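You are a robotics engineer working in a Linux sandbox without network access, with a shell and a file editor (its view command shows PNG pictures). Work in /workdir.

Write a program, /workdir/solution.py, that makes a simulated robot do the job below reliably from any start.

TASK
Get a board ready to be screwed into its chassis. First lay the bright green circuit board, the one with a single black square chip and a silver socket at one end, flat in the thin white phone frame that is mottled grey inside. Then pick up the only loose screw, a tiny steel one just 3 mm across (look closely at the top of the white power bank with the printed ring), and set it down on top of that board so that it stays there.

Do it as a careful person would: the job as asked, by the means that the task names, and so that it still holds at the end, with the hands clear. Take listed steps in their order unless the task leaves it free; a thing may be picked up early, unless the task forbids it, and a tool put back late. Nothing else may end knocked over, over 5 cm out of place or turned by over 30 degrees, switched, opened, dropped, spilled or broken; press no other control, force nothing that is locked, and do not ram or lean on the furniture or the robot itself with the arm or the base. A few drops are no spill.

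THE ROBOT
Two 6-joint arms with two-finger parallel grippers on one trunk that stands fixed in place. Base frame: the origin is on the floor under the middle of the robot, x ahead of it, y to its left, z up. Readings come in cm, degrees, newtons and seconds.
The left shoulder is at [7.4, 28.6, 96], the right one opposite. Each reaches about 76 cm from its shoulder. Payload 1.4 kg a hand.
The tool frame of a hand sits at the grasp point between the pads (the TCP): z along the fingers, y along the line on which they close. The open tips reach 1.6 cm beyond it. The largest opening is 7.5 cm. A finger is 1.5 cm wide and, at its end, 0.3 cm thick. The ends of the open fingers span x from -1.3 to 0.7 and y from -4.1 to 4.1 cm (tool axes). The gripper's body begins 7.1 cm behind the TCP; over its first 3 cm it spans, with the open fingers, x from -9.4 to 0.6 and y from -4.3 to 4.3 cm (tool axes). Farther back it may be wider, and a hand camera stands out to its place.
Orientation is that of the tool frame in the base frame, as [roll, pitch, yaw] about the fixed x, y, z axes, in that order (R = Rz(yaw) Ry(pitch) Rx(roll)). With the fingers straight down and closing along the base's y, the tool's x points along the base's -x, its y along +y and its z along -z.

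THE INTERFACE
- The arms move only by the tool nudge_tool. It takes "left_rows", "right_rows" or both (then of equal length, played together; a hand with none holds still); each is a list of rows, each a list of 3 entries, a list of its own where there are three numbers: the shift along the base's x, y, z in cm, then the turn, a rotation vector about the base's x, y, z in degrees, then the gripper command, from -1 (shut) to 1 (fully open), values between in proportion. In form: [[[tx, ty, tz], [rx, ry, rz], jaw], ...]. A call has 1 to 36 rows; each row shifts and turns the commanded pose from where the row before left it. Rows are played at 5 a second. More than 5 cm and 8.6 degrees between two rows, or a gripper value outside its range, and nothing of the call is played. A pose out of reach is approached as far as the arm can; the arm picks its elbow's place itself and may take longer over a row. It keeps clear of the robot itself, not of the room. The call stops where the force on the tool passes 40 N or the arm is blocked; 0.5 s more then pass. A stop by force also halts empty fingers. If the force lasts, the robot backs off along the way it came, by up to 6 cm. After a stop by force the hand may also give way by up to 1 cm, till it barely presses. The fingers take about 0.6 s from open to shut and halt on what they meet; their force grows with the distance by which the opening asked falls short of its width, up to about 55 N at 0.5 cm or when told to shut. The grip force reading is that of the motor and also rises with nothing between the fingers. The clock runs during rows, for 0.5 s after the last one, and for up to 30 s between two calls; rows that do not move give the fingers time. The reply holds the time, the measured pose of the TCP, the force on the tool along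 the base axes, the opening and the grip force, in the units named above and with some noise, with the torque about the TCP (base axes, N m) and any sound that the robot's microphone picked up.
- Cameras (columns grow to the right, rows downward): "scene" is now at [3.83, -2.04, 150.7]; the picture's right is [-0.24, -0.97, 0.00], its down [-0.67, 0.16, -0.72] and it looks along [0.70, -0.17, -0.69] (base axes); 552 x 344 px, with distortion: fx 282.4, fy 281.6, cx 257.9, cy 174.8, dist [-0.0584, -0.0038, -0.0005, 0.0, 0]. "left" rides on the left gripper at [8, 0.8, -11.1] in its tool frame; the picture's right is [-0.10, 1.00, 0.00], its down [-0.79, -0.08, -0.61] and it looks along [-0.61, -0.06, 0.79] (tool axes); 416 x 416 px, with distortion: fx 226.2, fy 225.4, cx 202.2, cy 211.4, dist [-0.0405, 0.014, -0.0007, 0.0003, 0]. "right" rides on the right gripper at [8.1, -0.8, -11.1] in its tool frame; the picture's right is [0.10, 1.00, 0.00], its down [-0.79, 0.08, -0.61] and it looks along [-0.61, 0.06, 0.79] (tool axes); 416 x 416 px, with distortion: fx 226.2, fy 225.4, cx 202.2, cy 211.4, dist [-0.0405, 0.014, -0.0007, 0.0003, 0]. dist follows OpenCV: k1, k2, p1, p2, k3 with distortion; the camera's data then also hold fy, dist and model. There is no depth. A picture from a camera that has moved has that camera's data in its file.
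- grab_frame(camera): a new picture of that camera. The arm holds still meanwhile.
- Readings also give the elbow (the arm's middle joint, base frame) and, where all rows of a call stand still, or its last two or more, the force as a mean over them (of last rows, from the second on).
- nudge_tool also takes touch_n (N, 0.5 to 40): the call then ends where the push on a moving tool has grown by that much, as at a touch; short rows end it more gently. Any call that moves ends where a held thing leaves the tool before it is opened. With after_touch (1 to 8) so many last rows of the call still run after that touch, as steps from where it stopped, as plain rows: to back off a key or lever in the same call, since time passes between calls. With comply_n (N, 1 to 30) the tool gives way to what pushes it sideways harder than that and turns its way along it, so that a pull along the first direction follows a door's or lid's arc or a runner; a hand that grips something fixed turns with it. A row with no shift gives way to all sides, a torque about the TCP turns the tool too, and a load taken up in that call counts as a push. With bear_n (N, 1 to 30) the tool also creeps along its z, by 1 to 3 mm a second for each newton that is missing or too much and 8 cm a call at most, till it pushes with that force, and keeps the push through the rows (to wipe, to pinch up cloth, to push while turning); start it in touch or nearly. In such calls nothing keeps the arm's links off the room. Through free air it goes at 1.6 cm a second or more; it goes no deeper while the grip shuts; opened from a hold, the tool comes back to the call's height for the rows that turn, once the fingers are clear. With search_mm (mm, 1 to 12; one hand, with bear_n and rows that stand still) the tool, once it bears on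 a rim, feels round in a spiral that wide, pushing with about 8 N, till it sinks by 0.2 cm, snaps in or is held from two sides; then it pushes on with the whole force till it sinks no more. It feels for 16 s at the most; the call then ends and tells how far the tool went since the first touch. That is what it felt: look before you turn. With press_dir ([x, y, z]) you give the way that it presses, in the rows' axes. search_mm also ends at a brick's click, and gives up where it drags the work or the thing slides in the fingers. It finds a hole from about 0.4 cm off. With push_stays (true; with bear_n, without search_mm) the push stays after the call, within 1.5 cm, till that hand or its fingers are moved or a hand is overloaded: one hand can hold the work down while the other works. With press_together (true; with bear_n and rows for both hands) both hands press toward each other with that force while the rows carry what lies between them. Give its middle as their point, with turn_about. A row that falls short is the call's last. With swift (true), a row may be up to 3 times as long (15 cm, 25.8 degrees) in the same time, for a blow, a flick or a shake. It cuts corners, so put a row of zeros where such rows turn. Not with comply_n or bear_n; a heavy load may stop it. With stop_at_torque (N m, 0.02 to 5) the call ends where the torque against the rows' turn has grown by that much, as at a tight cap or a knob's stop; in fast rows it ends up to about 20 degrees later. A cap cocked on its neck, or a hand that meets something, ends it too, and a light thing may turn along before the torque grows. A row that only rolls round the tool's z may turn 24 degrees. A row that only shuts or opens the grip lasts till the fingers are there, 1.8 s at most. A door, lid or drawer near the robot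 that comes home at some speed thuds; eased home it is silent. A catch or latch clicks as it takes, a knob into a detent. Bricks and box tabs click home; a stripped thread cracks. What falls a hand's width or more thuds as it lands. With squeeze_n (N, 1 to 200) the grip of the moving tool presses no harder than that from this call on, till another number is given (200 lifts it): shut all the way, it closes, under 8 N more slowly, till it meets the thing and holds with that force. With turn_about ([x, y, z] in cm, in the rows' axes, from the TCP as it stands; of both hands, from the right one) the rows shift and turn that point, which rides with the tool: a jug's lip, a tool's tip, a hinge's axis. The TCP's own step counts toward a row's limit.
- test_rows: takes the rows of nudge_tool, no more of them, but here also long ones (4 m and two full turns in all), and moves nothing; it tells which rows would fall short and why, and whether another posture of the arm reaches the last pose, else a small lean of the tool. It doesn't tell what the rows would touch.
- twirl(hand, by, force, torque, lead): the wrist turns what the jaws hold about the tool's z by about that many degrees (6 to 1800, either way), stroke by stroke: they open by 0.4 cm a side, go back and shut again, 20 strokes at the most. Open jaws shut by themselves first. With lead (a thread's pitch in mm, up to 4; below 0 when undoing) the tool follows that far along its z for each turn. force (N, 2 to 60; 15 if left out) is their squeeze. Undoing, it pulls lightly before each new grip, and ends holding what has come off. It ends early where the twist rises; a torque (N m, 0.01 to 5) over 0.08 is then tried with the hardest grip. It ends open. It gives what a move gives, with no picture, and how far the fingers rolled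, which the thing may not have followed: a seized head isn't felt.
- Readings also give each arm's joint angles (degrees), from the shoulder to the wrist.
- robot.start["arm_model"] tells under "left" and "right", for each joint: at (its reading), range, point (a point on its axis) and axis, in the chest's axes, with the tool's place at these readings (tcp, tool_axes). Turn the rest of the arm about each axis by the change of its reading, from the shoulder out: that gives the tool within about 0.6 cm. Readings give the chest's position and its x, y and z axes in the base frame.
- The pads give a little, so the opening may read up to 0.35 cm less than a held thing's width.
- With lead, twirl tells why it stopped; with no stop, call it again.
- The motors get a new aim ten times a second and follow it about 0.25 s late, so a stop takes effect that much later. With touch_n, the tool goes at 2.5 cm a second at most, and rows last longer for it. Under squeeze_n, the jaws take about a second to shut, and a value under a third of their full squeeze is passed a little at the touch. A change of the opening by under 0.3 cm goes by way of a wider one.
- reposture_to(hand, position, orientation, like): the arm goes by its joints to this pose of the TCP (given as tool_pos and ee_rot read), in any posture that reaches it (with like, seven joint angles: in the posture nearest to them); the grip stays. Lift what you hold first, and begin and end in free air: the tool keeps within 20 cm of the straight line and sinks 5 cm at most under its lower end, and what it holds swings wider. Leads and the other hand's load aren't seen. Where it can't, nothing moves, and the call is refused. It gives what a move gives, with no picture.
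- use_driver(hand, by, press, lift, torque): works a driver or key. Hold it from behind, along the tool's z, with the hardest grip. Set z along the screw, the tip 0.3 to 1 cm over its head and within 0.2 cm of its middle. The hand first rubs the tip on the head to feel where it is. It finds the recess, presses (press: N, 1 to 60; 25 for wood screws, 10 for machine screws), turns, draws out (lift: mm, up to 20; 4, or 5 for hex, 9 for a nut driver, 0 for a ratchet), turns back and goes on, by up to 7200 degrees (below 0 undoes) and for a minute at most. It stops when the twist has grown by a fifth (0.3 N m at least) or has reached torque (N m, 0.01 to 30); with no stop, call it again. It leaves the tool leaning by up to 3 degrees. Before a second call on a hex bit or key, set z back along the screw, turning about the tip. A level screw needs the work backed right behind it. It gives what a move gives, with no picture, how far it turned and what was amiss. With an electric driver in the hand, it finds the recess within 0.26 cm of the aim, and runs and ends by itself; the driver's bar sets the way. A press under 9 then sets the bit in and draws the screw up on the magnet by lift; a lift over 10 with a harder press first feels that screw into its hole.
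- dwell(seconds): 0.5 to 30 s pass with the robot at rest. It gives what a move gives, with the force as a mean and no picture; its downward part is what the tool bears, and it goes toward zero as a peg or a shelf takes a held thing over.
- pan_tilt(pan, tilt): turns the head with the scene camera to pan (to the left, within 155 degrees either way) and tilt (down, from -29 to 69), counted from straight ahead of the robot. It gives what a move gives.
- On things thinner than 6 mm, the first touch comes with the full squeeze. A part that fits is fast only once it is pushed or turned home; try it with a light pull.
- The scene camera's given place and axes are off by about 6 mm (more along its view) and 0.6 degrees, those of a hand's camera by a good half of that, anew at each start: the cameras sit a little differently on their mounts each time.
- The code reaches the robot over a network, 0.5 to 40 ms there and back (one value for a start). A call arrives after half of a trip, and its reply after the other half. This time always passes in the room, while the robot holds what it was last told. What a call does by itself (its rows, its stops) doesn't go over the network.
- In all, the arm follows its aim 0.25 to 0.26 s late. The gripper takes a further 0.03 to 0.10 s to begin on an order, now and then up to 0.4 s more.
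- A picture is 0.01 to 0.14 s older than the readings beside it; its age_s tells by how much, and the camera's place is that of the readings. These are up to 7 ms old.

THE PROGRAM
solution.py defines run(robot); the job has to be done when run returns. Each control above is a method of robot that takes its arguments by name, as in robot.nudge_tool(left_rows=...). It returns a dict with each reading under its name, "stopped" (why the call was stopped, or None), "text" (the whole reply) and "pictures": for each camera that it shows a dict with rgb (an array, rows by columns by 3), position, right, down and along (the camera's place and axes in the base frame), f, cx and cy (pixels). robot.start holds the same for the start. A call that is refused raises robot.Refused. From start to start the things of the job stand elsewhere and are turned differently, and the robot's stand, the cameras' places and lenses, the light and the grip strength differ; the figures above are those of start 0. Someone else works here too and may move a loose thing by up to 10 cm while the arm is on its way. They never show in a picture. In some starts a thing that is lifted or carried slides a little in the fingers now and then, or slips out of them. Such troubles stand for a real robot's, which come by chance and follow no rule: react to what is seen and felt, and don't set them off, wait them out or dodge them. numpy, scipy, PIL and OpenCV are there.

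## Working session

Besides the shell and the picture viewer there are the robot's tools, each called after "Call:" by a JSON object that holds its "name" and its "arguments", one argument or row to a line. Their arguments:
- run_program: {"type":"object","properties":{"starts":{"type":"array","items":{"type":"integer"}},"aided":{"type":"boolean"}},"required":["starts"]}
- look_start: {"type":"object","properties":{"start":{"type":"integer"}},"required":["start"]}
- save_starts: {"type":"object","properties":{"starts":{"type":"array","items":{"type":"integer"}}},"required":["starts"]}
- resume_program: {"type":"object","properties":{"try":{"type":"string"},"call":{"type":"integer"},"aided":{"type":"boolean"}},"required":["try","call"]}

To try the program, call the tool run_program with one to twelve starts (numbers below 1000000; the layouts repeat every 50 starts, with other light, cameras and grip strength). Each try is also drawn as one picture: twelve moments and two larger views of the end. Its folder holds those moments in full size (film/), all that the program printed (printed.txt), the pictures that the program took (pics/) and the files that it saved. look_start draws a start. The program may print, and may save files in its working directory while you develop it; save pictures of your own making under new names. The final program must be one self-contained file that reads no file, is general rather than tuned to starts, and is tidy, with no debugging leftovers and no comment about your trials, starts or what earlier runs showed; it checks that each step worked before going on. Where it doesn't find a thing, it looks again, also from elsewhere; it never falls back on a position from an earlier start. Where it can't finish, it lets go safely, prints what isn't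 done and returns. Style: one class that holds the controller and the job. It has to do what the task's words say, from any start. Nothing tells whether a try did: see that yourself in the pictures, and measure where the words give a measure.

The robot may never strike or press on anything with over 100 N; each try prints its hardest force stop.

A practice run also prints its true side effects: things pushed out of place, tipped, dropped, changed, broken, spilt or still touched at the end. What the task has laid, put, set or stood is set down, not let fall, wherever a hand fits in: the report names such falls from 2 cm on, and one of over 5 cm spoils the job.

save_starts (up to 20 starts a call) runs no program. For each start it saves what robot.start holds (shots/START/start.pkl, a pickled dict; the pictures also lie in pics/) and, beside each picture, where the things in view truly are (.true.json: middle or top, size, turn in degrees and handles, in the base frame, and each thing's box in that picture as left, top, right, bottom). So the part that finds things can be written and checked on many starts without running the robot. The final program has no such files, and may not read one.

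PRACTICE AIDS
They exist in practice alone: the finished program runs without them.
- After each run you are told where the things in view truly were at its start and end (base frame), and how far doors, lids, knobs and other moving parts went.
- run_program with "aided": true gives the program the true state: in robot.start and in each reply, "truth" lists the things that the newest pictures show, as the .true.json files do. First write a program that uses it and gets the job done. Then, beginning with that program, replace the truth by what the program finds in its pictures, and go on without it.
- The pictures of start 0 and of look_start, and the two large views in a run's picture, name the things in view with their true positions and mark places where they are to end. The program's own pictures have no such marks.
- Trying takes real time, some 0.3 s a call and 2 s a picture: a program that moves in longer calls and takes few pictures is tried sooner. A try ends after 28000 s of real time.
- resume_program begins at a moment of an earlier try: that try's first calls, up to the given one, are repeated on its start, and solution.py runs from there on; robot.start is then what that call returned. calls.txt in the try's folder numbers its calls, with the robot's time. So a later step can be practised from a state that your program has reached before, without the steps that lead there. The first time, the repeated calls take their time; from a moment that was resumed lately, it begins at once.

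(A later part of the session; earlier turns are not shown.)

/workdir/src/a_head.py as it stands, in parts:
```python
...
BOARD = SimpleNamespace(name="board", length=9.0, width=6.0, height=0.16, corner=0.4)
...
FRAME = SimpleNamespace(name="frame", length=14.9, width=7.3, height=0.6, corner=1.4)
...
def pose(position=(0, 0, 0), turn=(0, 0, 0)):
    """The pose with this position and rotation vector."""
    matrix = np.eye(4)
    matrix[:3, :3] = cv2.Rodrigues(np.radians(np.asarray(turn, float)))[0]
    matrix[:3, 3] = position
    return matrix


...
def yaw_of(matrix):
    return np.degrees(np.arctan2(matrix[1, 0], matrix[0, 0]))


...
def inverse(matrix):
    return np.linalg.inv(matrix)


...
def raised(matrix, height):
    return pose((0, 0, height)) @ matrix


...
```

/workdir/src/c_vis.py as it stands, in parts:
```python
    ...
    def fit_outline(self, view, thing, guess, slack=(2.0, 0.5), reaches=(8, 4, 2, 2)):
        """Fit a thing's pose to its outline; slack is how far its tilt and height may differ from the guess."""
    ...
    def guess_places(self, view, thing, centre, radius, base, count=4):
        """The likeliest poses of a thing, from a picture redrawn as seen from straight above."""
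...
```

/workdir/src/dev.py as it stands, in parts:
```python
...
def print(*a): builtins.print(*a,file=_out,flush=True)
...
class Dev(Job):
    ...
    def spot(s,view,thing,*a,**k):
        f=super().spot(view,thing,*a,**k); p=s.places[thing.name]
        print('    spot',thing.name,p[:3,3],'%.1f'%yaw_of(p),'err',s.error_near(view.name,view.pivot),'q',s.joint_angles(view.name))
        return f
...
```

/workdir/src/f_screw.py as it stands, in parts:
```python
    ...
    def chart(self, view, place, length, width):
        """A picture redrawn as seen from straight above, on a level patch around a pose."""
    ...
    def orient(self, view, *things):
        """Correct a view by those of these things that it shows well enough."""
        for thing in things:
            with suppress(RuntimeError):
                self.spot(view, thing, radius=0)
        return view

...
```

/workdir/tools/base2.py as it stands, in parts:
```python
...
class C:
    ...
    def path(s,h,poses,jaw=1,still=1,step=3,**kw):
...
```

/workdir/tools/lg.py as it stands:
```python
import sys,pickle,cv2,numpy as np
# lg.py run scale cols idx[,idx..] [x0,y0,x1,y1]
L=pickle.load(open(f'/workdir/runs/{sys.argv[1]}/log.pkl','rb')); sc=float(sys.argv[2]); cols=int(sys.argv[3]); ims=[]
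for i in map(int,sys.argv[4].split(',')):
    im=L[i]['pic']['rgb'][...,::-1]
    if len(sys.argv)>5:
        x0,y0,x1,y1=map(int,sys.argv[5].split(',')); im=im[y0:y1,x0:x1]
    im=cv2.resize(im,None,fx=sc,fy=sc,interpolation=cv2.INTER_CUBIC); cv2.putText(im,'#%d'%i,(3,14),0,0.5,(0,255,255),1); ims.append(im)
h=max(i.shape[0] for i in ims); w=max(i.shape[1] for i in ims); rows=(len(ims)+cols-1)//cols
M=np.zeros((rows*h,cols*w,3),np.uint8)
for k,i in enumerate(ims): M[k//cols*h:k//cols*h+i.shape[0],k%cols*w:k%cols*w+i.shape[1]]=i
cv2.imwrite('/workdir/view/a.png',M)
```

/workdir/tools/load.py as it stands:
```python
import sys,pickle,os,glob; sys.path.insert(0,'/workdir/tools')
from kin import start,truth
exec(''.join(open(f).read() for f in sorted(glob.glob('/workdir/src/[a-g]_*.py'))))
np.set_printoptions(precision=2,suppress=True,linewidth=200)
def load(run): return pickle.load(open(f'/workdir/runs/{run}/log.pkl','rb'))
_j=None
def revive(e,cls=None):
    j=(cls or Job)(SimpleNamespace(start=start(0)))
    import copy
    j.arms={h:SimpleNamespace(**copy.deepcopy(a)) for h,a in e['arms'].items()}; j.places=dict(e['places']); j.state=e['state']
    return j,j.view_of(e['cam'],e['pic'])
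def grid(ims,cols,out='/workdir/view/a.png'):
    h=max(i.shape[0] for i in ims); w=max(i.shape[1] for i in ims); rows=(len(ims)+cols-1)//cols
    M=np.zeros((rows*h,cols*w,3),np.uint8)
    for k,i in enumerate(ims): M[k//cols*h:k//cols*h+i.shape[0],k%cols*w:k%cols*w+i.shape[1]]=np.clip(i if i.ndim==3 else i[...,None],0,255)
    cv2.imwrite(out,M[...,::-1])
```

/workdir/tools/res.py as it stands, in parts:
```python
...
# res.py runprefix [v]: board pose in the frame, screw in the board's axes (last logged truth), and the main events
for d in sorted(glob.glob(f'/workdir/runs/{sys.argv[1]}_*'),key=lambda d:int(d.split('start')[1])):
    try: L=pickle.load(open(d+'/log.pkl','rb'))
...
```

Call:
{"name": "run_program", "arguments": {
  "starts": [0,2,4,7,11,15,16,21,22,35],
  "aided": true
}}

```text
start 0: the program ran to its end; ended at 280 s after 160 calls; force stops 0; side effects: none; picture: runs/031_start0/film.png
truly, at the start (base frame, cm): charging board middle [44.2, -21.7, 76.3], turned -178.0 degrees; white phone frame middle [68.2, -15.0, 76.3], turned 47.0 degrees; wireless power bank middle [52.9, 10.0, 76.9], turned 0.0 degrees; power bank button middle [55.4, 1.9, 77.9], slid to -0.0 (shut 0.0, open 0.2)
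truly, at the end (base frame, cm): charging board middle [68.7, -14.9, 76.9], turned -132.0 degrees; white phone frame middle [68.1, -14.9, 76.3], turned 47.0 degrees; wireless power bank middle [52.9, 9.9, 76.9], turned 0.0 degrees
truly, parts that move: power bank button slides from 0 (shut) to 2 (open) mm: -0 at the start, -0 to -0 on the way, -0 at the end; hot plate dial turns from -50 (shut) to 50 (open) degrees: -50 at the start, -50 to -50 on the way, -50 at the end; charger lid turns from 0 (shut) to 105 (open) degrees: -0 at the start, -0 to -0 on the way, -0 at the end; charger power button slides from 0 (shut) to 2 (open) mm: -0 at the start, -0 to -0 on the way, -0 at the end; hot plate power button slides from 0 (shut) to 2 (open) mm: -0 at the start, -0 to -0 on the way, -0 at the end

start 2: the program ran to its end; ended at 287 s after 154 calls; force stops 0; side effects: none; picture: runs/031_start2/film.png
truly, at the start (base frame, cm): charging board middle [43.8, -22.4, 76.3], turned 109.0 degrees; white phone frame middle [56.0, -8.0, 76.3], turned 145.0 degrees; power bank button middle [55.4, 6.9, 77.9], slid to -0.0 (shut 0.0, open 0.2); wireless power bank middle [52.9, 15.0, 76.9], turned 0.0 degrees
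truly, at the end (base frame, cm): charging board middle [55.9, -8.1, 76.9], turned 145.0 degrees; white phone frame middle [56.0, -8.0, 76.3], turned 145.0 degrees; tiny loose screw middle [54.7, -7.1, 76.9], turned -56.0 degrees; wireless power bank middle [52.9, 15.0, 76.9], turned 0.0 degrees
truly, parts that move: power bank button slides from 0 (shut) to 2 (open) mm: -0 at the start, -0 to -0 on the way, -0 at the end; hot plate dial turns from -50 (shut) to 50 (open) degrees: -50 at the start, -50 to -50 on the way, -50 at the end; charger lid turns from 0 (shut) to 105 (open) degrees: -0 at the start, -0 to -0 on the way, -0 at the end; hot plate power button slides from 0 (shut) to 2 (open) mm: -0 at the start, -0 to -0 on the way, -0 at the end; charger power button slides from 0 (shut) to 2 (open) mm: -0 at the start, -0 to -0 on the way, -0 at the end

start 4: the program ran to its end; ended at 234 s after 122 calls; force stops 0; side effects: none; picture: runs/031_start4/film.png
truly, at the start (base frame, cm): charging board middle [53.5, -16.9, 76.3], turned -58.0 degrees; white phone frame middle [62.5, -3.6, 76.3], turned -16.0 degrees; wireless power bank middle [52.9, 15.0, 76.9], turned 0.0 degrees; power bank button middle [55.4, 6.9, 77.9], slid to -0.0 (shut 0.0, open 0.2)
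truly, at the end (base frame, cm): charging board middle [62.6, -3.7, 76.9], turned -16.0 degrees; white phone frame middle [62.5, -3.8, 76.3], turned -16.0 degrees; wireless power bank middle [52.9, 15.0, 76.9], turned 0.0 degrees
truly, parts that move: power bank button slides from 0 (shut) to 2 (open) mm: -0 at the start, -0 to -0 on the way, -0 at the end; hot plate dial turns from -50 (shut) to 50 (open) degrees: -50 at the start, -50 to -50 on the way, -50 at the end; hot plate power button slides from 0 (shut) to 2 (open) mm: -0 at the start, -0 to -0 on the way, -0 at the end; charger lid turns from 0 (shut) to 105 (open) degrees: -0 at the start, -0 to -0 on the way, -0 at the end

start 7: the program ran to its end; ended at 364 s after 191 calls; force stops 0; side effects: none; picture: runs/031_start7/film.png
truly, at the start (base frame, cm): charging board middle [58.9, -24.5, 76.3], turned 177.0 degrees; white phone frame middle [67.5, -8.5, 76.3], turned 86.0 degrees; wireless power bank middle [52.9, 15.0, 76.9], turned 0.0 degrees; power bank button middle [55.4, 6.9, 77.9], slid to -0.0 (shut 0.0, open 0.2)
truly, at the end (base frame, cm): charging board middle [67.3, -8.5, 76.9], turned -95.0 degrees; white phone frame middle [67.5, -8.5, 76.3], turned 86.0 degrees; wireless power bank middle [52.9, 14.9, 76.9], turned 0.0 degrees
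truly, parts that move: power bank button slides from 0 (shut) to 2 (open) mm: -0 at the start, -0 to -0 on the way, -0 at the end; hot plate dial turns from -50 (shut) to 50 (open) degrees: -50 at the start, -50 to -50 on the way, -50 at the end; hot plate power button slides from 0 (shut) to 2 (open) mm: -0 at the start, -0 to -0 on the way, -0 at the end; charger lid turns from 0 (shut) to 105 (open) degrees: -0 at the start, -0 to -0 on the way, -0 at the end; charger power button slides from 0 (shut) to 2 (open) mm: -0 at the start, -0 to -0 on the way, -0 at the end

start 11: the program ran to its end; ended at 224 s after 114 calls; force stops 0; side effects: none; picture: runs/031_start11/film.png
truly, at the start (base frame, cm): charging board middle [36.4, -16.1, 76.3], turned -80.0 degrees; white phone frame middle [57.6, -11.0, 76.3], turned 105.0 degrees; power bank button middle [45.4, 6.9, 77.9], slid to -0.0 (shut 0.0, open 0.2); wireless power bank middle [42.9, 15.0, 76.9], turned 0.0 degrees; red opened phone middle [63.5, 7.0, 76.4], turned -90.0 degrees
truly, at the end (base frame, cm): charging board middle [57.7, -10.6, 76.9], turned -76.0 degrees; white phone frame middle [57.6, -11.0, 76.3], turned 105.0 degrees; wireless power bank middle [42.9, 15.0, 76.9], turned 0.0 degrees
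truly, parts that move: power bank button slides from 0 (shut) to 2 (open) mm: -0 at the start, -0 to -0 on the way, -0 at the end; hot plate dial turns from -50 (shut) to 50 (open) degrees: -50 at the start, -50 to -50 on the way, -50 at the end; hot plate power button slides from 0 (shut) to 2 (open) mm: -0 at the start, -0 to -0 on the way, -0 at the end; charger lid turns from 0 (shut) to 105 (open) degrees: -0 at the start, -0 to -0 on the way, -0 at the end; charger power button slides from 0 (shut) to 2 (open) mm: -0 at the start, -0 to -0 on the way, -0 at the end

start 15: the program ran to its end; ended at 261 s after 197 calls; force stops 0; side effects: none; picture: runs/031_start15/film.png
truly, at the start (base frame, cm): charging board middle [45.3, -24.0, 76.3], turned -169.0 degrees; white phone frame middle [62.8, -11.7, 76.3], turned -98.0 degrees; wireless power bank middle [47.9, 10.0, 76.9], turned 0.0 degrees; power bank button middle [50.4, 1.9, 77.9], slid to -0.0 (shut 0.0, open 0.2)
truly, at the end (base frame, cm): charging board middle [62.8, -11.8, 76.7], turned -98.0 degrees; white phone frame middle [57.4, -10.0, 76.3], turned -99.0 degrees; wireless power bank middle [47.9, 10.0, 76.9], turned 0.0 degrees
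truly, parts that move: power bank button slides from 0 (shut) to 2 (open) mm: -0 at the start, -0 to -0 on the way, -0 at the end; hot plate dial turns from -50 (shut) to 50 (open) degrees: -50 at the start, -50 to -50 on the way, -50 at the end; charger lid turns from 0 (shut) to 105 (open) degrees: -0 at the start, -0 to -0 on the way, -0 at the end; hot plate power button slides from 0 (shut) to 2 (open) mm: -0 at the start, -0 to -0 on the way, -0 at the end; charger power button slides from 0 (shut) to 2 (open) mm: -0 at the start, -0 to -0 on the way, -0 at the end; alcohol spray bottle trigger turns from 0 (shut) to 20 (open) degrees: -0 at the start, -0 to -0 on the way, -0 at the end

start 16: the program ran to its end; ended at 221 s after 114 calls; force stops 0; side effects: none; picture: runs/031_start16/film.png
truly, at the start (base frame, cm): charging board middle [48.8, -27.4, 76.3], turned -178.0 degrees; white phone frame middle [50.9, -15.2, 76.3], turned 175.0 degrees; power bank button middle [45.4, 6.9, 77.9], slid to -0.0 (shut 0.0, open 0.2); wireless power bank middle [42.9, 15.0, 76.9], turned 0.0 degrees; red opened phone middle [63.5, 7.0, 76.4], turned -90.0 degrees
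truly, at the end (base frame, cm): charging board middle [50.9, -15.0, 76.9], turned 175.0 degrees; white phone frame middle [50.9, -15.2, 76.3], turned 175.0 degrees; wireless power bank middle [42.9, 15.0, 76.9], turned 0.0 degrees
truly, parts that move: power bank button slides from 0 (shut) to 2 (open) mm: -0 at the start, -0 to -0 on the way, -0 at the end; hot plate dial turns from -50 (shut) to 50 (open) degrees: -50 at the start, -50 to -50 on the way, -50 at the end; charger lid turns from 0 (shut) to 105 (open) degrees: -0 at the start, -0 to -0 on the way, -0 at the end; hot plate power button slides from 0 (shut) to 2 (open) mm: -0 at the start, -0 to -0 on the way, -0 at the end; charger power button slides from 0 (shut) to 2 (open) mm: -0 at the start, -0 to -0 on the way, -0 at the end

start 21: the program ran to its end; ended at 341 s after 187 calls; force stops 0; side effects: none; picture: runs/031_start21/film.png
truly, at the start (base frame, cm): charging board middle [36.4, -8.7, 76.3], turned -123.0 degrees; white phone frame middle [48.0, -7.0, 76.3], turned -90.0 degrees; wireless power bank middle [42.9, 10.0, 76.9], turned 0.0 degrees; power bank button middle [45.4, 1.9, 77.9], slid to -0.0 (shut 0.0, open 0.2); red opened phone middle [63.5, 2.0, 76.4], turned -90.0 degrees; hot plate dial middle [78.5, -12.8, 78.8], turned to -50.0 degrees (shut -50.0, open 50.0)
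truly, at the end (base frame, cm): charging board middle [48.1, -7.8, 76.9], turned -91.0 degrees; white phone frame middle [48.0, -7.0, 76.3], turned -90.0 degrees; wireless power bank middle [42.9, 10.0, 76.9], turned 0.0 degrees
truly, parts that move: power bank button slides from 0 (shut) to 2 (open) mm: -0 at the start, -0 to -0 on the way, -0 at the end; hot plate dial turns from -50 (shut) to 50 (open) degrees: -50 at the start, -50 to -50 on the way, -50 at the end; hot plate power button slides from 0 (shut) to 2 (open) mm: -0 at the start, -0 to -0 on the way, -0 at the end; charger lid turns from 0 (shut) to 105 (open) degrees: -0 at the start, -0 to -0 on the way, -0 at the end; charger power button slides from 0 (shut) to 2 (open) mm: -0 at the start, -0 to -0 on the way, -0 at the end

start 22: the program ran to its end; ended at 294 s after 146 calls; force stops 0; side effects: none; picture: runs/031_start22/film.png
truly, at the start (base frame, cm): charging board middle [35.3, -13.2, 76.3], turned -11.0 degrees; white phone frame middle [53.5, -5.1, 76.3], turned 18.0 degrees; power bank button middle [45.4, 11.9, 77.9], slid to -0.0 (shut 0.0, open 0.2); wireless power bank middle [42.9, 20.0, 76.9], turned 0.0 degrees; red opened phone middle [63.5, 12.0, 76.4], turned -90.0 degrees
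truly, at the end (base frame, cm): charging board middle [53.2, -5.3, 76.9], turned -162.0 degrees; white phone frame middle [53.5, -5.1, 76.3], turned 18.0 degrees; wireless power bank middle [42.9, 20.0, 76.9], turned 0.0 degrees
truly, parts that move: power bank button slides from 0 (shut) to 2 (open) mm: -0 at the start, -0 to -0 on the way, -0 at the end; hot plate dial turns from -50 (shut) to 50 (open) degrees: -50 at the start, -50 to -50 on the way, -50 at the end; charger lid turns from 0 (shut) to 105 (open) degrees: -0 at the start, -0 to -0 on the way, -0 at the end; hot plate power button slides from 0 (shut) to 2 (open) mm: -0 at the start, -0 to -0 on the way, -0 at the end; charger power button slides from 0 (shut) to 2 (open) mm: -0 at the start, -0 to -0 on the way, -0 at the end

start 35: the program ran to its end; ended at 247 s after 131 calls; force stops 0; side effects: none; picture: runs/031_start35/film.png
truly, at the start (base frame, cm): charging board middle [33.9, -26.2, 76.3], turned -77.0 degrees; white phone frame middle [58.6, -11.3, 76.3], turned -78.0 degrees; power bank button middle [45.4, 6.9, 77.9], slid to -0.0 (shut 0.0, open 0.2); wireless power bank middle [42.9, 15.0, 76.9], turned 0.0 degrees; red opened phone middle [63.5, 7.0, 76.4], turned -90.0 degrees
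truly, at the end (base frame, cm): charging board middle [58.7, -11.3, 76.9], turned -79.0 degrees; white phone frame middle [58.6, -11.3, 76.3], turned -78.0 degrees; wireless power bank middle [42.9, 15.0, 76.9], turned 0.0 degrees; power bank button middle [45.4, 6.9, 77.9], slid to -0.0 (shut 0.0, open 0.2)
truly, parts that move: power bank button slides from 0 (shut) to 2 (open) mm: -0 at the start, -0 to -0 on the way, -0 at the end; hot plate dial turns from -50 (shut) to 50 (open) degrees: -50 at the start, -50 to -50 on the way, -50 at the end; charger lid turns from 0 (shut) to 105 (open) degrees: -0 at the start, -0 to -0 on the way, -0 at the end; charger power button slides from 0 (shut) to 2 (open) mm: -0 at the start, -0 to -0 on the way, -0 at the end; hot plate power button slides from 0 (shut) to 2 (open) mm: -0 at the start, -0 to -0 on the way, -0 at the end
```

```bash
cd /workdir; python3 tools/res.py 031 v | cut -c1-900; cat > tools/fin.py <<'E'
import sys; sys.path.insert(0,'/workdir/tools')
from load import *
# fin.py run: the last close look of each try, charted on the frame
ims=[]
for d in sorted(glob.glob(f'/workdir/runs/{sys.argv[1]}_*'),key=lambda d:int(d.split('start')[1])):
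    r=d.split('/')[-1]; L=load(r); j,v=revive(L[-1])
    if v.name=='scene': continue
    j.orient(v,FRAME); c=j.chart(v,raised(j.places['frame'],.8),16,8.5)
    im=cv2.resize(255*(c.rgb/np.percentile(c.rgb,99.5)).clip(0,1)**.8,None,fx=1.15,fy=1.15,interpolation=cv2.INTER_CUBIC)
    cv2.putText(im,r[4:],(3,14),0,.5,(255,255,0),1); ims.append(im)
grid(ims,4)
E
python3 tools/fin.py 031
```

```text
031_start0 board 0.4 -0.4 0.6 yaw 1 | screw 6.1 -22.6 -0.8 tilt 116 at look 20/25 t=272
    FOUND [53.06 11.28 77.8 ] power bank | PLAN left power bank ((-14, 6, 0), 0) 2.2s | PICKED lean 14 l op 0.25 8.1  168.6 | FOUND [47.9  -3.12 76.  ] None | PLAN right board ((2, 0, 0.16), 36) 2.0s | PICKED lean 8 r op 0.25 6.0  234.7 | FOUND [ 67.88 -16.01  76.16] board
031_start2 board 0.0 0.1 0.6 yaw 0 | screw 1.6 -0.1 0.0 tilt 0 at look 28/28 t=279
    !: the right hand stopped: stopped in row 8 (right hand): the held thing left the tool; th | FOUND [53.17 17.66 77.8 ] power bank | PLAN left board ((2, 0, 0.16), 34) 2.6s | PICKED lean 14 l op 0.26 10.3  221.3 | FOUND [55.01 -5.57 76.16] board
031_start4 board 0.1 0.1 0.6 yaw 0 | screw -15.0 17.1 1.0 tilt 0 at look 14/19 t=226
    FOUND [53.   16.63 77.8 ] power bank | PLAN left board ((0, 0, 0.16), 44) 5.1s | PICKED lean 16 l op 0.1 3.5  163.7 | FOUND [63.2  -3.82 76.16] board
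031_start7 board -0.0 0.2 0.6 yaw -1 | screw -5.4 -21.0 -0.8 tilt 0 at look 29/35 t=356
    FOUND [53.04 16.72 77.8 ] power bank | PLAN left power bank ((-16, 6, 0), 0) 3.3s | !: the screw stayed behind. | FOUND [53.43 16.86 77.8 ] power bank | PLAN left power bank ((-16, 6, 0), 0) 3.4s | PICKED lean 14 l op 0.0 56.6  248.1 | FOUND [47.02 -0.79 76.  ] None | PLAN right board ((2, 0, 0.16), 42) 2.6s | PICKED lean 14 r op 0.1 3.7  317.3 | FOUND [ 68.39 -10.14  76.16] board
031_start11 board 0.4 -0.2 0.6 yaw -1 | screw -30.3 -7.7 1.0 tilt 0 at look 16/20 t=216
    FOUND [43.08 17.03 77.8 ] power bank | PLAN left board ((0, 0, 0.16), 46) 3.8s | PICKED lean 18 l op 0.26 10.3  167.5 | FOUND [ 58.44 -10.34  76.16] board
031_start15 board 0.9 5.6 0.4 yaw 1 t=261
    !: the board doesn't lie flat within the frame. | !: not found on the bench: board. | !: not found on the bench: board. | !: not found on the bench: board. | !: not found on the bench: board. | !: not found on the bench: board. | !: not found on the bench: board. | !: not found on the bench: board. | !: not found on the bench: board. | !: not found on the bench: board. | !: not found on the bench: board. | !: not found on the bench: board. | !: not found on the bench: board. | !: not found on the bench: board. | !: not found on the bench: board. | !: not found on the bench: board. | !: not found on the bench: board. | !: not found on the bench: board. | !: not found on the bench: board. | !: not found on the bench: board. | Not done: the board isn't laid in the frame. | Not done: the screw isn't set on the board.
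031_start16 board 0.0 -0.2 0.6 yaw 0 | screw 10.7 -31.1 1.0 tilt 0 at look 17/24 t=214
    !: the right hand's camera doesn't find the board. | FOUND [43.09 16.88 77.8 ] power bank | PLAN left board ((2, 0, 0.16), 38) 2.5s | PICKED lean 10 l op 0.28 6.9  168.1 | FOUND [ 49.47 -15.29  76.16] board
031_start21 board 0.8 0.1 0.6 yaw -1 | screw 1.5 1.3 0.0 tilt 0 at look 41/41 t=334
    !: the right hand stopped: stopped in row 8 (right hand): the held thing left the tool; th | !: the right hand stopped: stopped in row 10 (right hand): the held thing left the tool; t | !: the right hand stopped: stopped in row 12 (right hand): the held thing left the tool; t | FOUND [43.44 13.01 77.8 ] power bank | PLAN left board ((2, 0, 0.16), 32) 1.4s | PICKED lean 8 l op 0.25 10.3  285.4 | FOUND [50.1  -8.93 76.16] board
031_start22 board -0.3 -0.1 0.6 yaw 0 | screw 1.4 -29.0 1.0 tilt 0 at look 24/28 t=286
    FOUND [43.23 21.38 77.8 ] power bank | PLAN left board ((2.1, -1.2, 0.16), 26) 1.9s | !: the fingers missed the screw. | FOUND [43.16 21.31 77.8 ] power bank | PLAN left board ((2, 0, 0.16), 26) 2.0s | PICKED lean 8 l op 0.26 9.3  239.3 | FOUND [52.28 -7.   76.16] board
031_start35 board 0.0 0.1 0.6 yaw -1 | screw 2.2 -0.6 0.0 tilt 0 at look 24/24 t=239
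    FOUND [43.21 17.72 77.8 ] power bank | PLAN left power bank ((-16, 6, 0), 0) 2.2s | PICKED lean 8 l op 0.07 8.5  138.0 | FOUND [36.24 -0.79 76.  ] None | PLAN right board ((2.1, -1.2, 0.16), 20) 2.4s | PICKED lean 8 r op 0.08 3.4  204.7 | FOUND [ 58.82 -13.24  76.16] board
```

View /workdir/view/a.png

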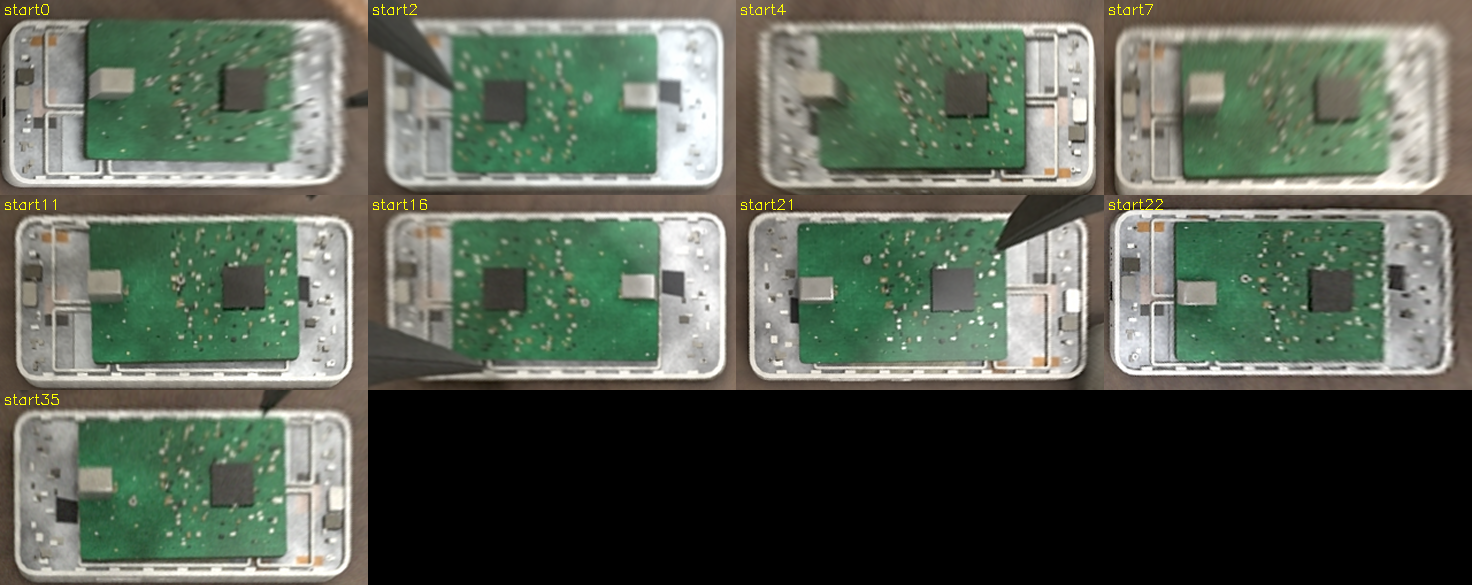

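```bash
cd /workdir && grep -vE 'trace|poised' runs/031_start15/out.txt | head -50 | cut -c1-200; python3 -c "
import pickle;L=pickle.load(open('runs/031_start15/log.pkl','rb'))
for i,e in enumerate(L[:14]): print(i,e['cam'],e['truth'].get('white phone frame',{}).get('centre'),e['truth'].get('charging board',{}).get('tilt'))"; python3 tools/lg.py 031_start15 0.9 4 3,6,7,8,9,10,11,12
```

```text
    jaw 0.0 l true [26.79  4.54 97.67] lag [0. 0. 0.] [ 0.  0. -0.] F [0.02, 0.27, -0.12] op 0.0 0.1  5.7
    jaw 7.5 l true [26.79  4.54 97.67] lag [0. 0. 0.] [ 0.  0. -0.] F [0.11, -0.32, -0.2] op 7.49 0.2  7.2
    jaw 0.0 r true [ 33.24 -21.41  96.82] lag [ 0.02 -0.01  0.  ] [ 0.1 -0.   0. ] F [0.01, -0.14, -0.03] op 0.0 11.2  13.0
    jaw 7.5 r true [ 33.24 -21.41  96.82] lag [ 0.02 -0.01  0.  ] [ 0.1 -0.   0. ] F [-0.03, -0.32, -0.3] op 7.49 0.0  14.6
  look#0 scene t=23 board[45.3, -24.0, 76.3]/-169.0/0
survey {'power bank': (array([48.45,  9.95, 76.  ]), 90), 'frame': (array([ 63.1 , -11.45,  76.  ]), 82), 'board': (array([ 45.75, -23.55,  76.  ]), -170)}
    seated False [-14.29  15.6    0.  ] 108.0073949606923
plan right w 1.35 [3.8  0.33 0.46] face 90 lean 30 1.8s
  look#1 right t=31 board[45.3, -24.0, 76.3]/-169.0/0
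    spot frame [ 62.97 -11.19  76.  ] 80.8 err [-2.53  2.14  0.   -0.63] q [17.8 53.1 56.9 39.9 89.9 -0.2]
plan right w 1.35 [3.8  0.33 0.46] face 90 lean 30 1.2s
    seat (0.0, [180, 0, 0, 0]) grip [3.8  0.33 0.46] [ 23.51 -23.51  87.75]
  look#2 right t=35 board[45.3, -24.0, 76.3]/-169.0/0
    spot frame [ 63.25 -11.6   76.  ] 80.5 err [-2.54  2.32  0.   -0.66] q [ 16.6  56.2  50.8  42.2 100.7  23.1]
    seat (0.0, [180, 0, 0, 0]) grip [3.8  0.33 0.46] [ 23.51 -23.51  87.75]
  look#3 right t=37 board[45.3, -24.0, 76.3]/-169.0/0
    spot frame [ 63.25 -11.53  76.  ] 80.6 err [-2.51  2.45  0.   -0.71] q [ 16.3  57.9  57.2  31.1 100.7  23.1]
    seat (0.0, [180, 0, 0, 0]) grip [3.8  0.33 0.46] [ 23.51 -23.51  87.75]
    jaw 3.6 r true [ 65.01 -14.37  84.53] lag [-0.15  0.05 -0.97] [-0.2  0.8  0.1] F [3.12, 1.17, -1.17] op 3.63 0.0  42.8
  look#4 right t=47 board[45.3, -24.0, 76.3]/-169.0/0
    spot board [ 45.44 -24.27  76.  ] -171.2 err [-2.01  3.21  0.   -0.08] q [ 16.2  25.  103.5  51.7 117.7  96. ]
  look#5 right t=49 board[45.3, -24.0, 76.3]/-169.0/0
    spot board [ 45.54 -24.22  76.  ] -171.3 err [-2.15  3.19  0.   -0.15] q [ 15.8  27.  110.9  36.7 118.3  97.3]
    down r true [ 41.84 -24.99  76.3 ] lag [0.2  0.09 0.45] [ 0.2 -0.6  0. ] F [-3.0, -0.6, 2.2] op 3.63 0.1  59.1
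  look#6 right t=59 board[45.3, -24.0, 76.3]/-169.0/0
    spot board [ 45.51 -24.15  76.  ] -171.2 err [-1.77  2.91  0.   -0.01] q [ 15.7  33.  110.8  37.3 118.6  97.9]
    sighted miss [ 0.06  0.05 -0.01]
    landed miss [ 0.04  0.06 -0.02] [ 0.2  0.5 -0. ] r true [ 41.84 -24.99  76.44] lag [0.2  0.09 0.45] [ 0.2 -0.6  0. ] F [-3.0, -0.6, 2.2] op 3.63 0.1  59.1
    jaw 0.0 r true [ 41.92 -24.94  76.44] lag [0.28 0.14 0.45] [-0.  -0.6  0.1] F [-2.47, -1.17, 2.2] op 1.33 14.3  62.1
    seat (0.0, [180, 0, 0, 0]) grip [3.8  0.33 0.46] [ 23.51 -23.51  87.75]
  look#7 right t=68 board[63.8, -11.9, 79.9]/-99.0/3
    seat (0.0, [180, 0, 0, 0]) grip [3.83 0.16 0.6 ] [ 23.47 -23.54  87.58]
    down r true [ 62.74 -15.25  76.97] lag [0.19 0.15 0.62] [ 0.2 -0.3  0.1] F [-6.0, -2.0, 1.8] op 1.33 14.2  76.2
    landed miss [-0.05  0.08 -0.23] [-0.1  0.5  0.1] r true [ 62.74 -15.25  76.97] lag [0.19 0.15 0.62] [ 0.2 -0.3  0.1] F [-6.0, -2.0, 1.8] op 1.33 14.2  76.2
    jaw 2.8 r true [ 62.74 -15.28  76.94] lag [0.19 0.12 0.59] [ 0.2 -0.3  0.1] F [-3.34, -1.09, 0.73] op 2.73 0.1  77.5
  look#8 right t=82 board[62.8, -11.8, 76.7]/-98.0/7
    spot frame [57.68 -9.27 76.  ] 79.8 err [-2.91  1.97  0.   -0.56] q [17.1 57.7 46.4 46.5 88.6  0.6]
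  look#9 right t=84 board[62.8, -11.8, 76.7]/-98.0/7
    spot frame [57.53 -9.31 76.  ] 79.5 err [-2.68  1.85  0.   -0.44] q [20.8 57.9 43.9 57.  87.8  0.4]
    seated False [-1.05 -5.43  0.6 ] -179.21979077358722
Starting afresh: the board doesn't lie flat within the frame.
    jaw 7.5 r true [ 27.28 -41.92  92.97] lag [ 0.28  0.08 -0.03] [-0.1 -0.   0. ] F [3.25, -1.1, 0.35] op 7.49 0.1  91.0
  look#10 scene t=92 board[62.8, -11.8, 76.7]/-98.0/7
  look#11 scene t=94 board[62.8, -11.8, 76.7]/-98.0/7
  look#12 scene t=97 board[62.8, -11.8, 76.7]/-98.0/7
  look#13 scene t=99 board[62.8, -11.8, 76.7]/-98.0/7
Starting afresh: not found on the bench: board.
  look#14 scene t=101 board[62.8, -11.8, 76.7]/-98.0/7
  look#15 scene t=103 board[62.8, -11.8, 76.7]/-98.0/7
  look#16 scene t=106 board[62.8, -11.8, 76.7]/-98.0/7
0 scene [62.8, -11.7, 76.3] 0
1 right [62.8, -11.7, 76.3] 0
2 right [62.8, -11.7, 76.3] 0
3 right [62.8, -11.7, 76.3] 0
4 right [57.4, -10.0, 76.3] 0
5 right [57.4, -10.0, 76.3] 0
6 right [57.4, -10.0, 76.3] 0
7 right [57.4, -10.0, 76.3] 3
8 right [57.4, -10.0, 76.3] 7
9 right [57.4, -10.0, 76.3] 7
10 scene [57.4, -10.0, 76.3] 7
11 scene [57.4, -10.0, 76.3] 7
12 scene [57.4, -10.0, 76.3] 7
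13 scene [57.4, -10.0, 76.3] 7
```

View /workdir/view/a.png

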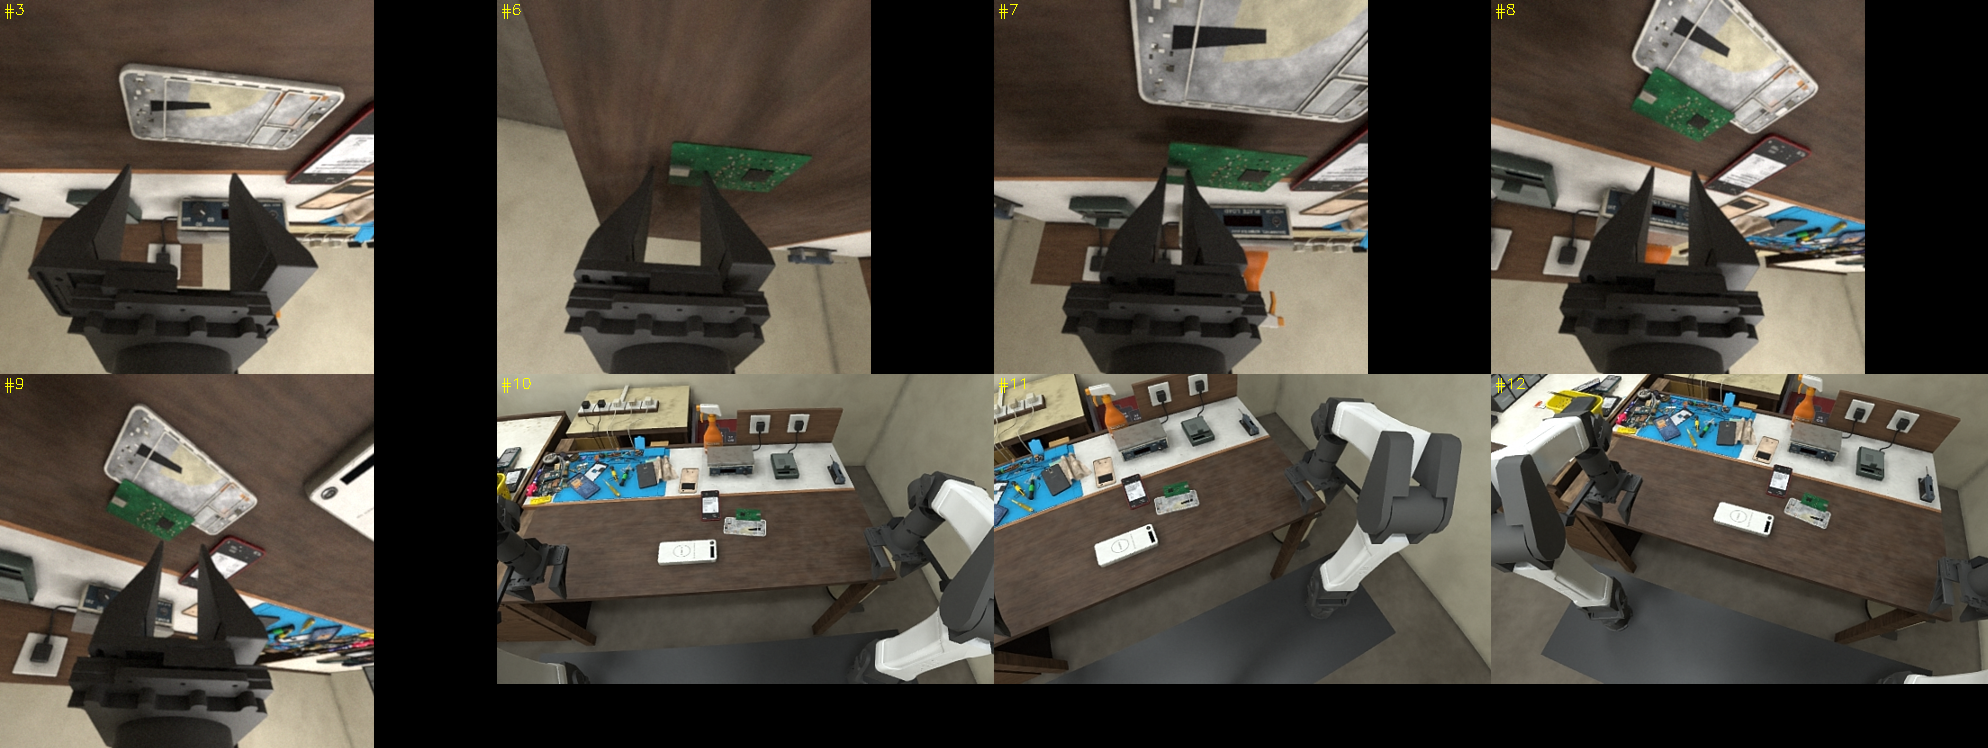

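```bash
cd /workdir && cat > /tmp/q8.py <<'E'
import sys; sys.path.insert(0,'/workdir/tools')
from load import *
for d in sorted(glob.glob('runs/02[128]*')+glob.glob('runs/031*')):
    r=d.split('/')[-1]
    try: L=load(r)
    except Exception: continue
    for i,e in enumerate(L):
        b=e['truth'].get('charging board')
        if e['cam']!='scene' and b and b['centre'][2]>77.8 and e['arms'][e['cam']].get('load'):
            try: j,v=revive(e)
            except Exception as x: continue
            f=j.places['frame'].copy(); h=v.pivot[2]
            try:
                g=j.spot(v,FRAME); m=inverse(f)@g; s='%s %.1f dz %.2f'%(m[:2,3],yaw_of(m),v.pivot[2]-h)
            except RuntimeError: s='NONE'
            print(r[1:3]+r[9:],i,'w%.1f'%e['state'][e['cam']+'_opening'],'%.0f'%np.degrees(np.arccos(-v.hand[2,2])),s,end=' | ')
print()
L=load('031_start15')
for i in (10,11,12,13):
    j,v=revive(L[i])
    for score,guess in j.guess_places(v,BOARD,(52,-4),42,76):
        v.pivot=guess[:3,3]; fit=j.fit_outline(v,BOARD,guess,(0.3,0.3),(3,2,2)); print(i,'%.2f'%score,guess[:2,3],yaw_of(guess),fit and (round(fit.support,2),round(fit.strain,1),fit.pose[:2,3],round(yaw_of(fit.pose))))
E
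python3 /tmp/q8.py
```

```text
210 5 w0.9 43 [-0.47 -0.17] -0.0 dz -0.13 | 210 6 w0.9 44 NONE | 210 12 w0.9 45 [-0.43 -0.12] 0.1 dz -0.15 | 210 13 w0.9 43 [0.14 0.33] -0.0 dz 0.00 | 2110 15 w0.9 42 [-0.21  0.05] 0.1 dz -0.11 | 2110 16 w0.9 41 [-0.32 -0.1 ] 0.0 dz 0.12 | 2112 10 w1.3 43 [-0.25  0.92] 0.9 dz -0.14 | 2112 11 w1.3 42 [0.08 0.03] 0.2 dz -0.12 | 2112 12 w1.3 43 [ 0.02 -0.01] -0.0 dz -0.00 | 212 27 w1.3 20 [0.29 0.22] 1.6 dz 0.55 | 212 28 w1.3 18 [-0.08  0.29] 0.2 dz 0.03 | 2134 7 w0.9 45 NONE | 2134 18 w0.9 48 [10.55 14.23] -7.9 dz 1.82 | 2134 24 w0.9 45 NONE | 2134 30 w0.9 45 NONE | 218 5 w0.9 10 NONE | 218 6 w0.9 4 [-0.04 -0.07] -0.6 dz -0.23 | 218 12 w0.9 10 NONE | 218 18 w0.9 10 NONE | 218 29 w0.9 9 [-0.33  0.4 ] 0.2 dz 0.21 | 2210 8 w5.9 46 [ 0.01 -0.02] 0.1 dz -0.03 | 2212 9 w1.3 44 [-0.19  0.1 ] -0.1 dz 0.13 | 2213 24 w1.3 44 [0.86 0.01] 2.2 dz 0.20 | 2213 34 w1.3 44 [0.21 0.33] 0.2 dz -0.11 | 2234 7 w5.9 38 NONE | 224 7 w5.9 40 [-0.24 -0.28] -0.6 dz -0.23 | 224 15 w5.9 43 [-0.1  -0.32] 0.5 dz -0.12 | 224 23 w5.9 43 [-0.08 -0.34] 0.4 dz -0.13 | 224 31 w5.9 43 [-0.16 -0.34] 0.5 dz -0.15 | 224 39 w5.9 43 [-0.12 -0.24] 0.4 dz -0.13 | 227 7 w1.3 46 [0.32 0.14] 0.4 dz -0.05 | 228 7 w1.3 6 [ 0.03 -0.02] 0.1 dz 0.00 | 229 7 w5.9 45 [ 0.04 -0.3 ] 0.6 dz -0.02 | 229 15 w5.9 47 [ 0.11 -0.31] 1.2 dz 0.04 | 229 23 w5.9 44 [-0.02 -0.35] 0.3 dz -0.01 | 229 31 w5.9 44 [-0.02 -0.27] 0.2 dz -0.04 | 229 46 w5.9 43 [-0.13 -0.37] 0.1 dz -0.07 | 229 54 w5.9 44 [-0.03 -0.32] 0.3 dz 0.01 | 229 62 w5.9 44 [-0.06 -0.35] 0.3 dz -0.05 | 229 70 w5.9 44 [-0.04 -0.37] 0.3 dz -0.08 | 281 8 w1.3 27 [-0.01  0.02] 0.0 dz 0.04 | 2810 7 w5.9 40 [-0.08  0.03] 0.1 dz 0.09 | 2813 11 w1.3 33 [0.16 0.08] 0.2 dz 0.04 | 2814 21 w1.4 8 [-0.11  0.04] 0.6 dz 0.18 | 2824 8 w1.3 32 [ 0.06 -0.  ] -0.1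 dz -0.06 | 284 8 w5.9 36 [-0.04  0.1 ] -0.1 dz -0.00 | 286 7 w1.3 44 [0.06 0.14] 0.2 dz -0.02 | 289 14 w5.9 40 [0.01 0.01] -0.0 dz -0.02 | 310 7 w5.9 38 [-0.02 -0.02] -0.0 dz -0.02 | 3111 7 w1.3 27 [0.04 0.03] 0.1 dz 0.04 | 3115 7 w1.3 32 NONE | 3116 14 w1.3 4 [0.49 0.12] -1.7 dz 0.11 | 312 16 w1.3 21 [0.06 0.09] -0.1 dz 0.11 | 3121 30 w1.3 9 [0.24 0.15] 0.5 dz 0.03 | 3122 7 w1.3 6 [ 0.05 -0.01] -0.1 dz -0.03 | 3135 7 w1.3 27 [0.3  0.05] 0.3 dz -0.01 | 314 7 w5.9 34 [ 0.11 -0.16] -0.2 dz -0.01 | 317 7 w1.3 47 [0.4  0.16] 0.4 dz -0.07 | 
10 0.93 [ 63.25 -11.65] 84.0 (np.float64(1.0), np.float64(30.3), array([ 63.38, -11.63]), 81)
10 0.38 [63.6  -7.45] 84.0 (np.float64(0.36), np.float64(0.2), array([64.15, -6.39]), 88)
10 0.35 [ 62.9  -15.85] 84.0 (np.float64(0.31), np.float64(0.3), array([ 62.68, -14.83]), 83)
11 0.94 [ 63.25 -11.65] 84.0 (np.float64(1.0), np.float64(29.3), array([ 63.33, -11.71]), 81)
11 0.37 [63.6  -7.45] 84.0 (np.float64(0.32), np.float64(0.1), array([64.27, -6.45]), 86)
11 0.36 [ 62.9  -15.85] 84.0 (np.float64(0.51), np.float64(38.0), array([ 72.52, -16.17]), 81)
12 0.93 [ 63.25 -11.3 ] 84.0 (np.float64(1.0), np.float64(29.4), array([ 63.24, -11.56]), 81)
12 0.38 [ 61.85 -15.15] 66.0 (np.float64(0.43), np.float64(30.1), array([ 62.59, -14.82]), 77)
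12 0.35 [63.6 -7.1] 84.0 (np.float64(0.4), np.float64(0.4), array([64.02, -6.33]), 89)
13 0.93 [ 63.25 -11.65] 84.0 (np.float64(1.0), np.float64(29.4), array([ 63.44, -11.61]), 81)
13 0.38 [63.95 -7.45] 84.0 (np.float64(0.31), np.float64(0.2), array([64.21, -6.4 ]), 88)
13 0.35 [ 62.9  -15.85] 84.0 (np.float64(0.51), np.float64(22.8), array([ 68.27, -15.72]), 77)
```

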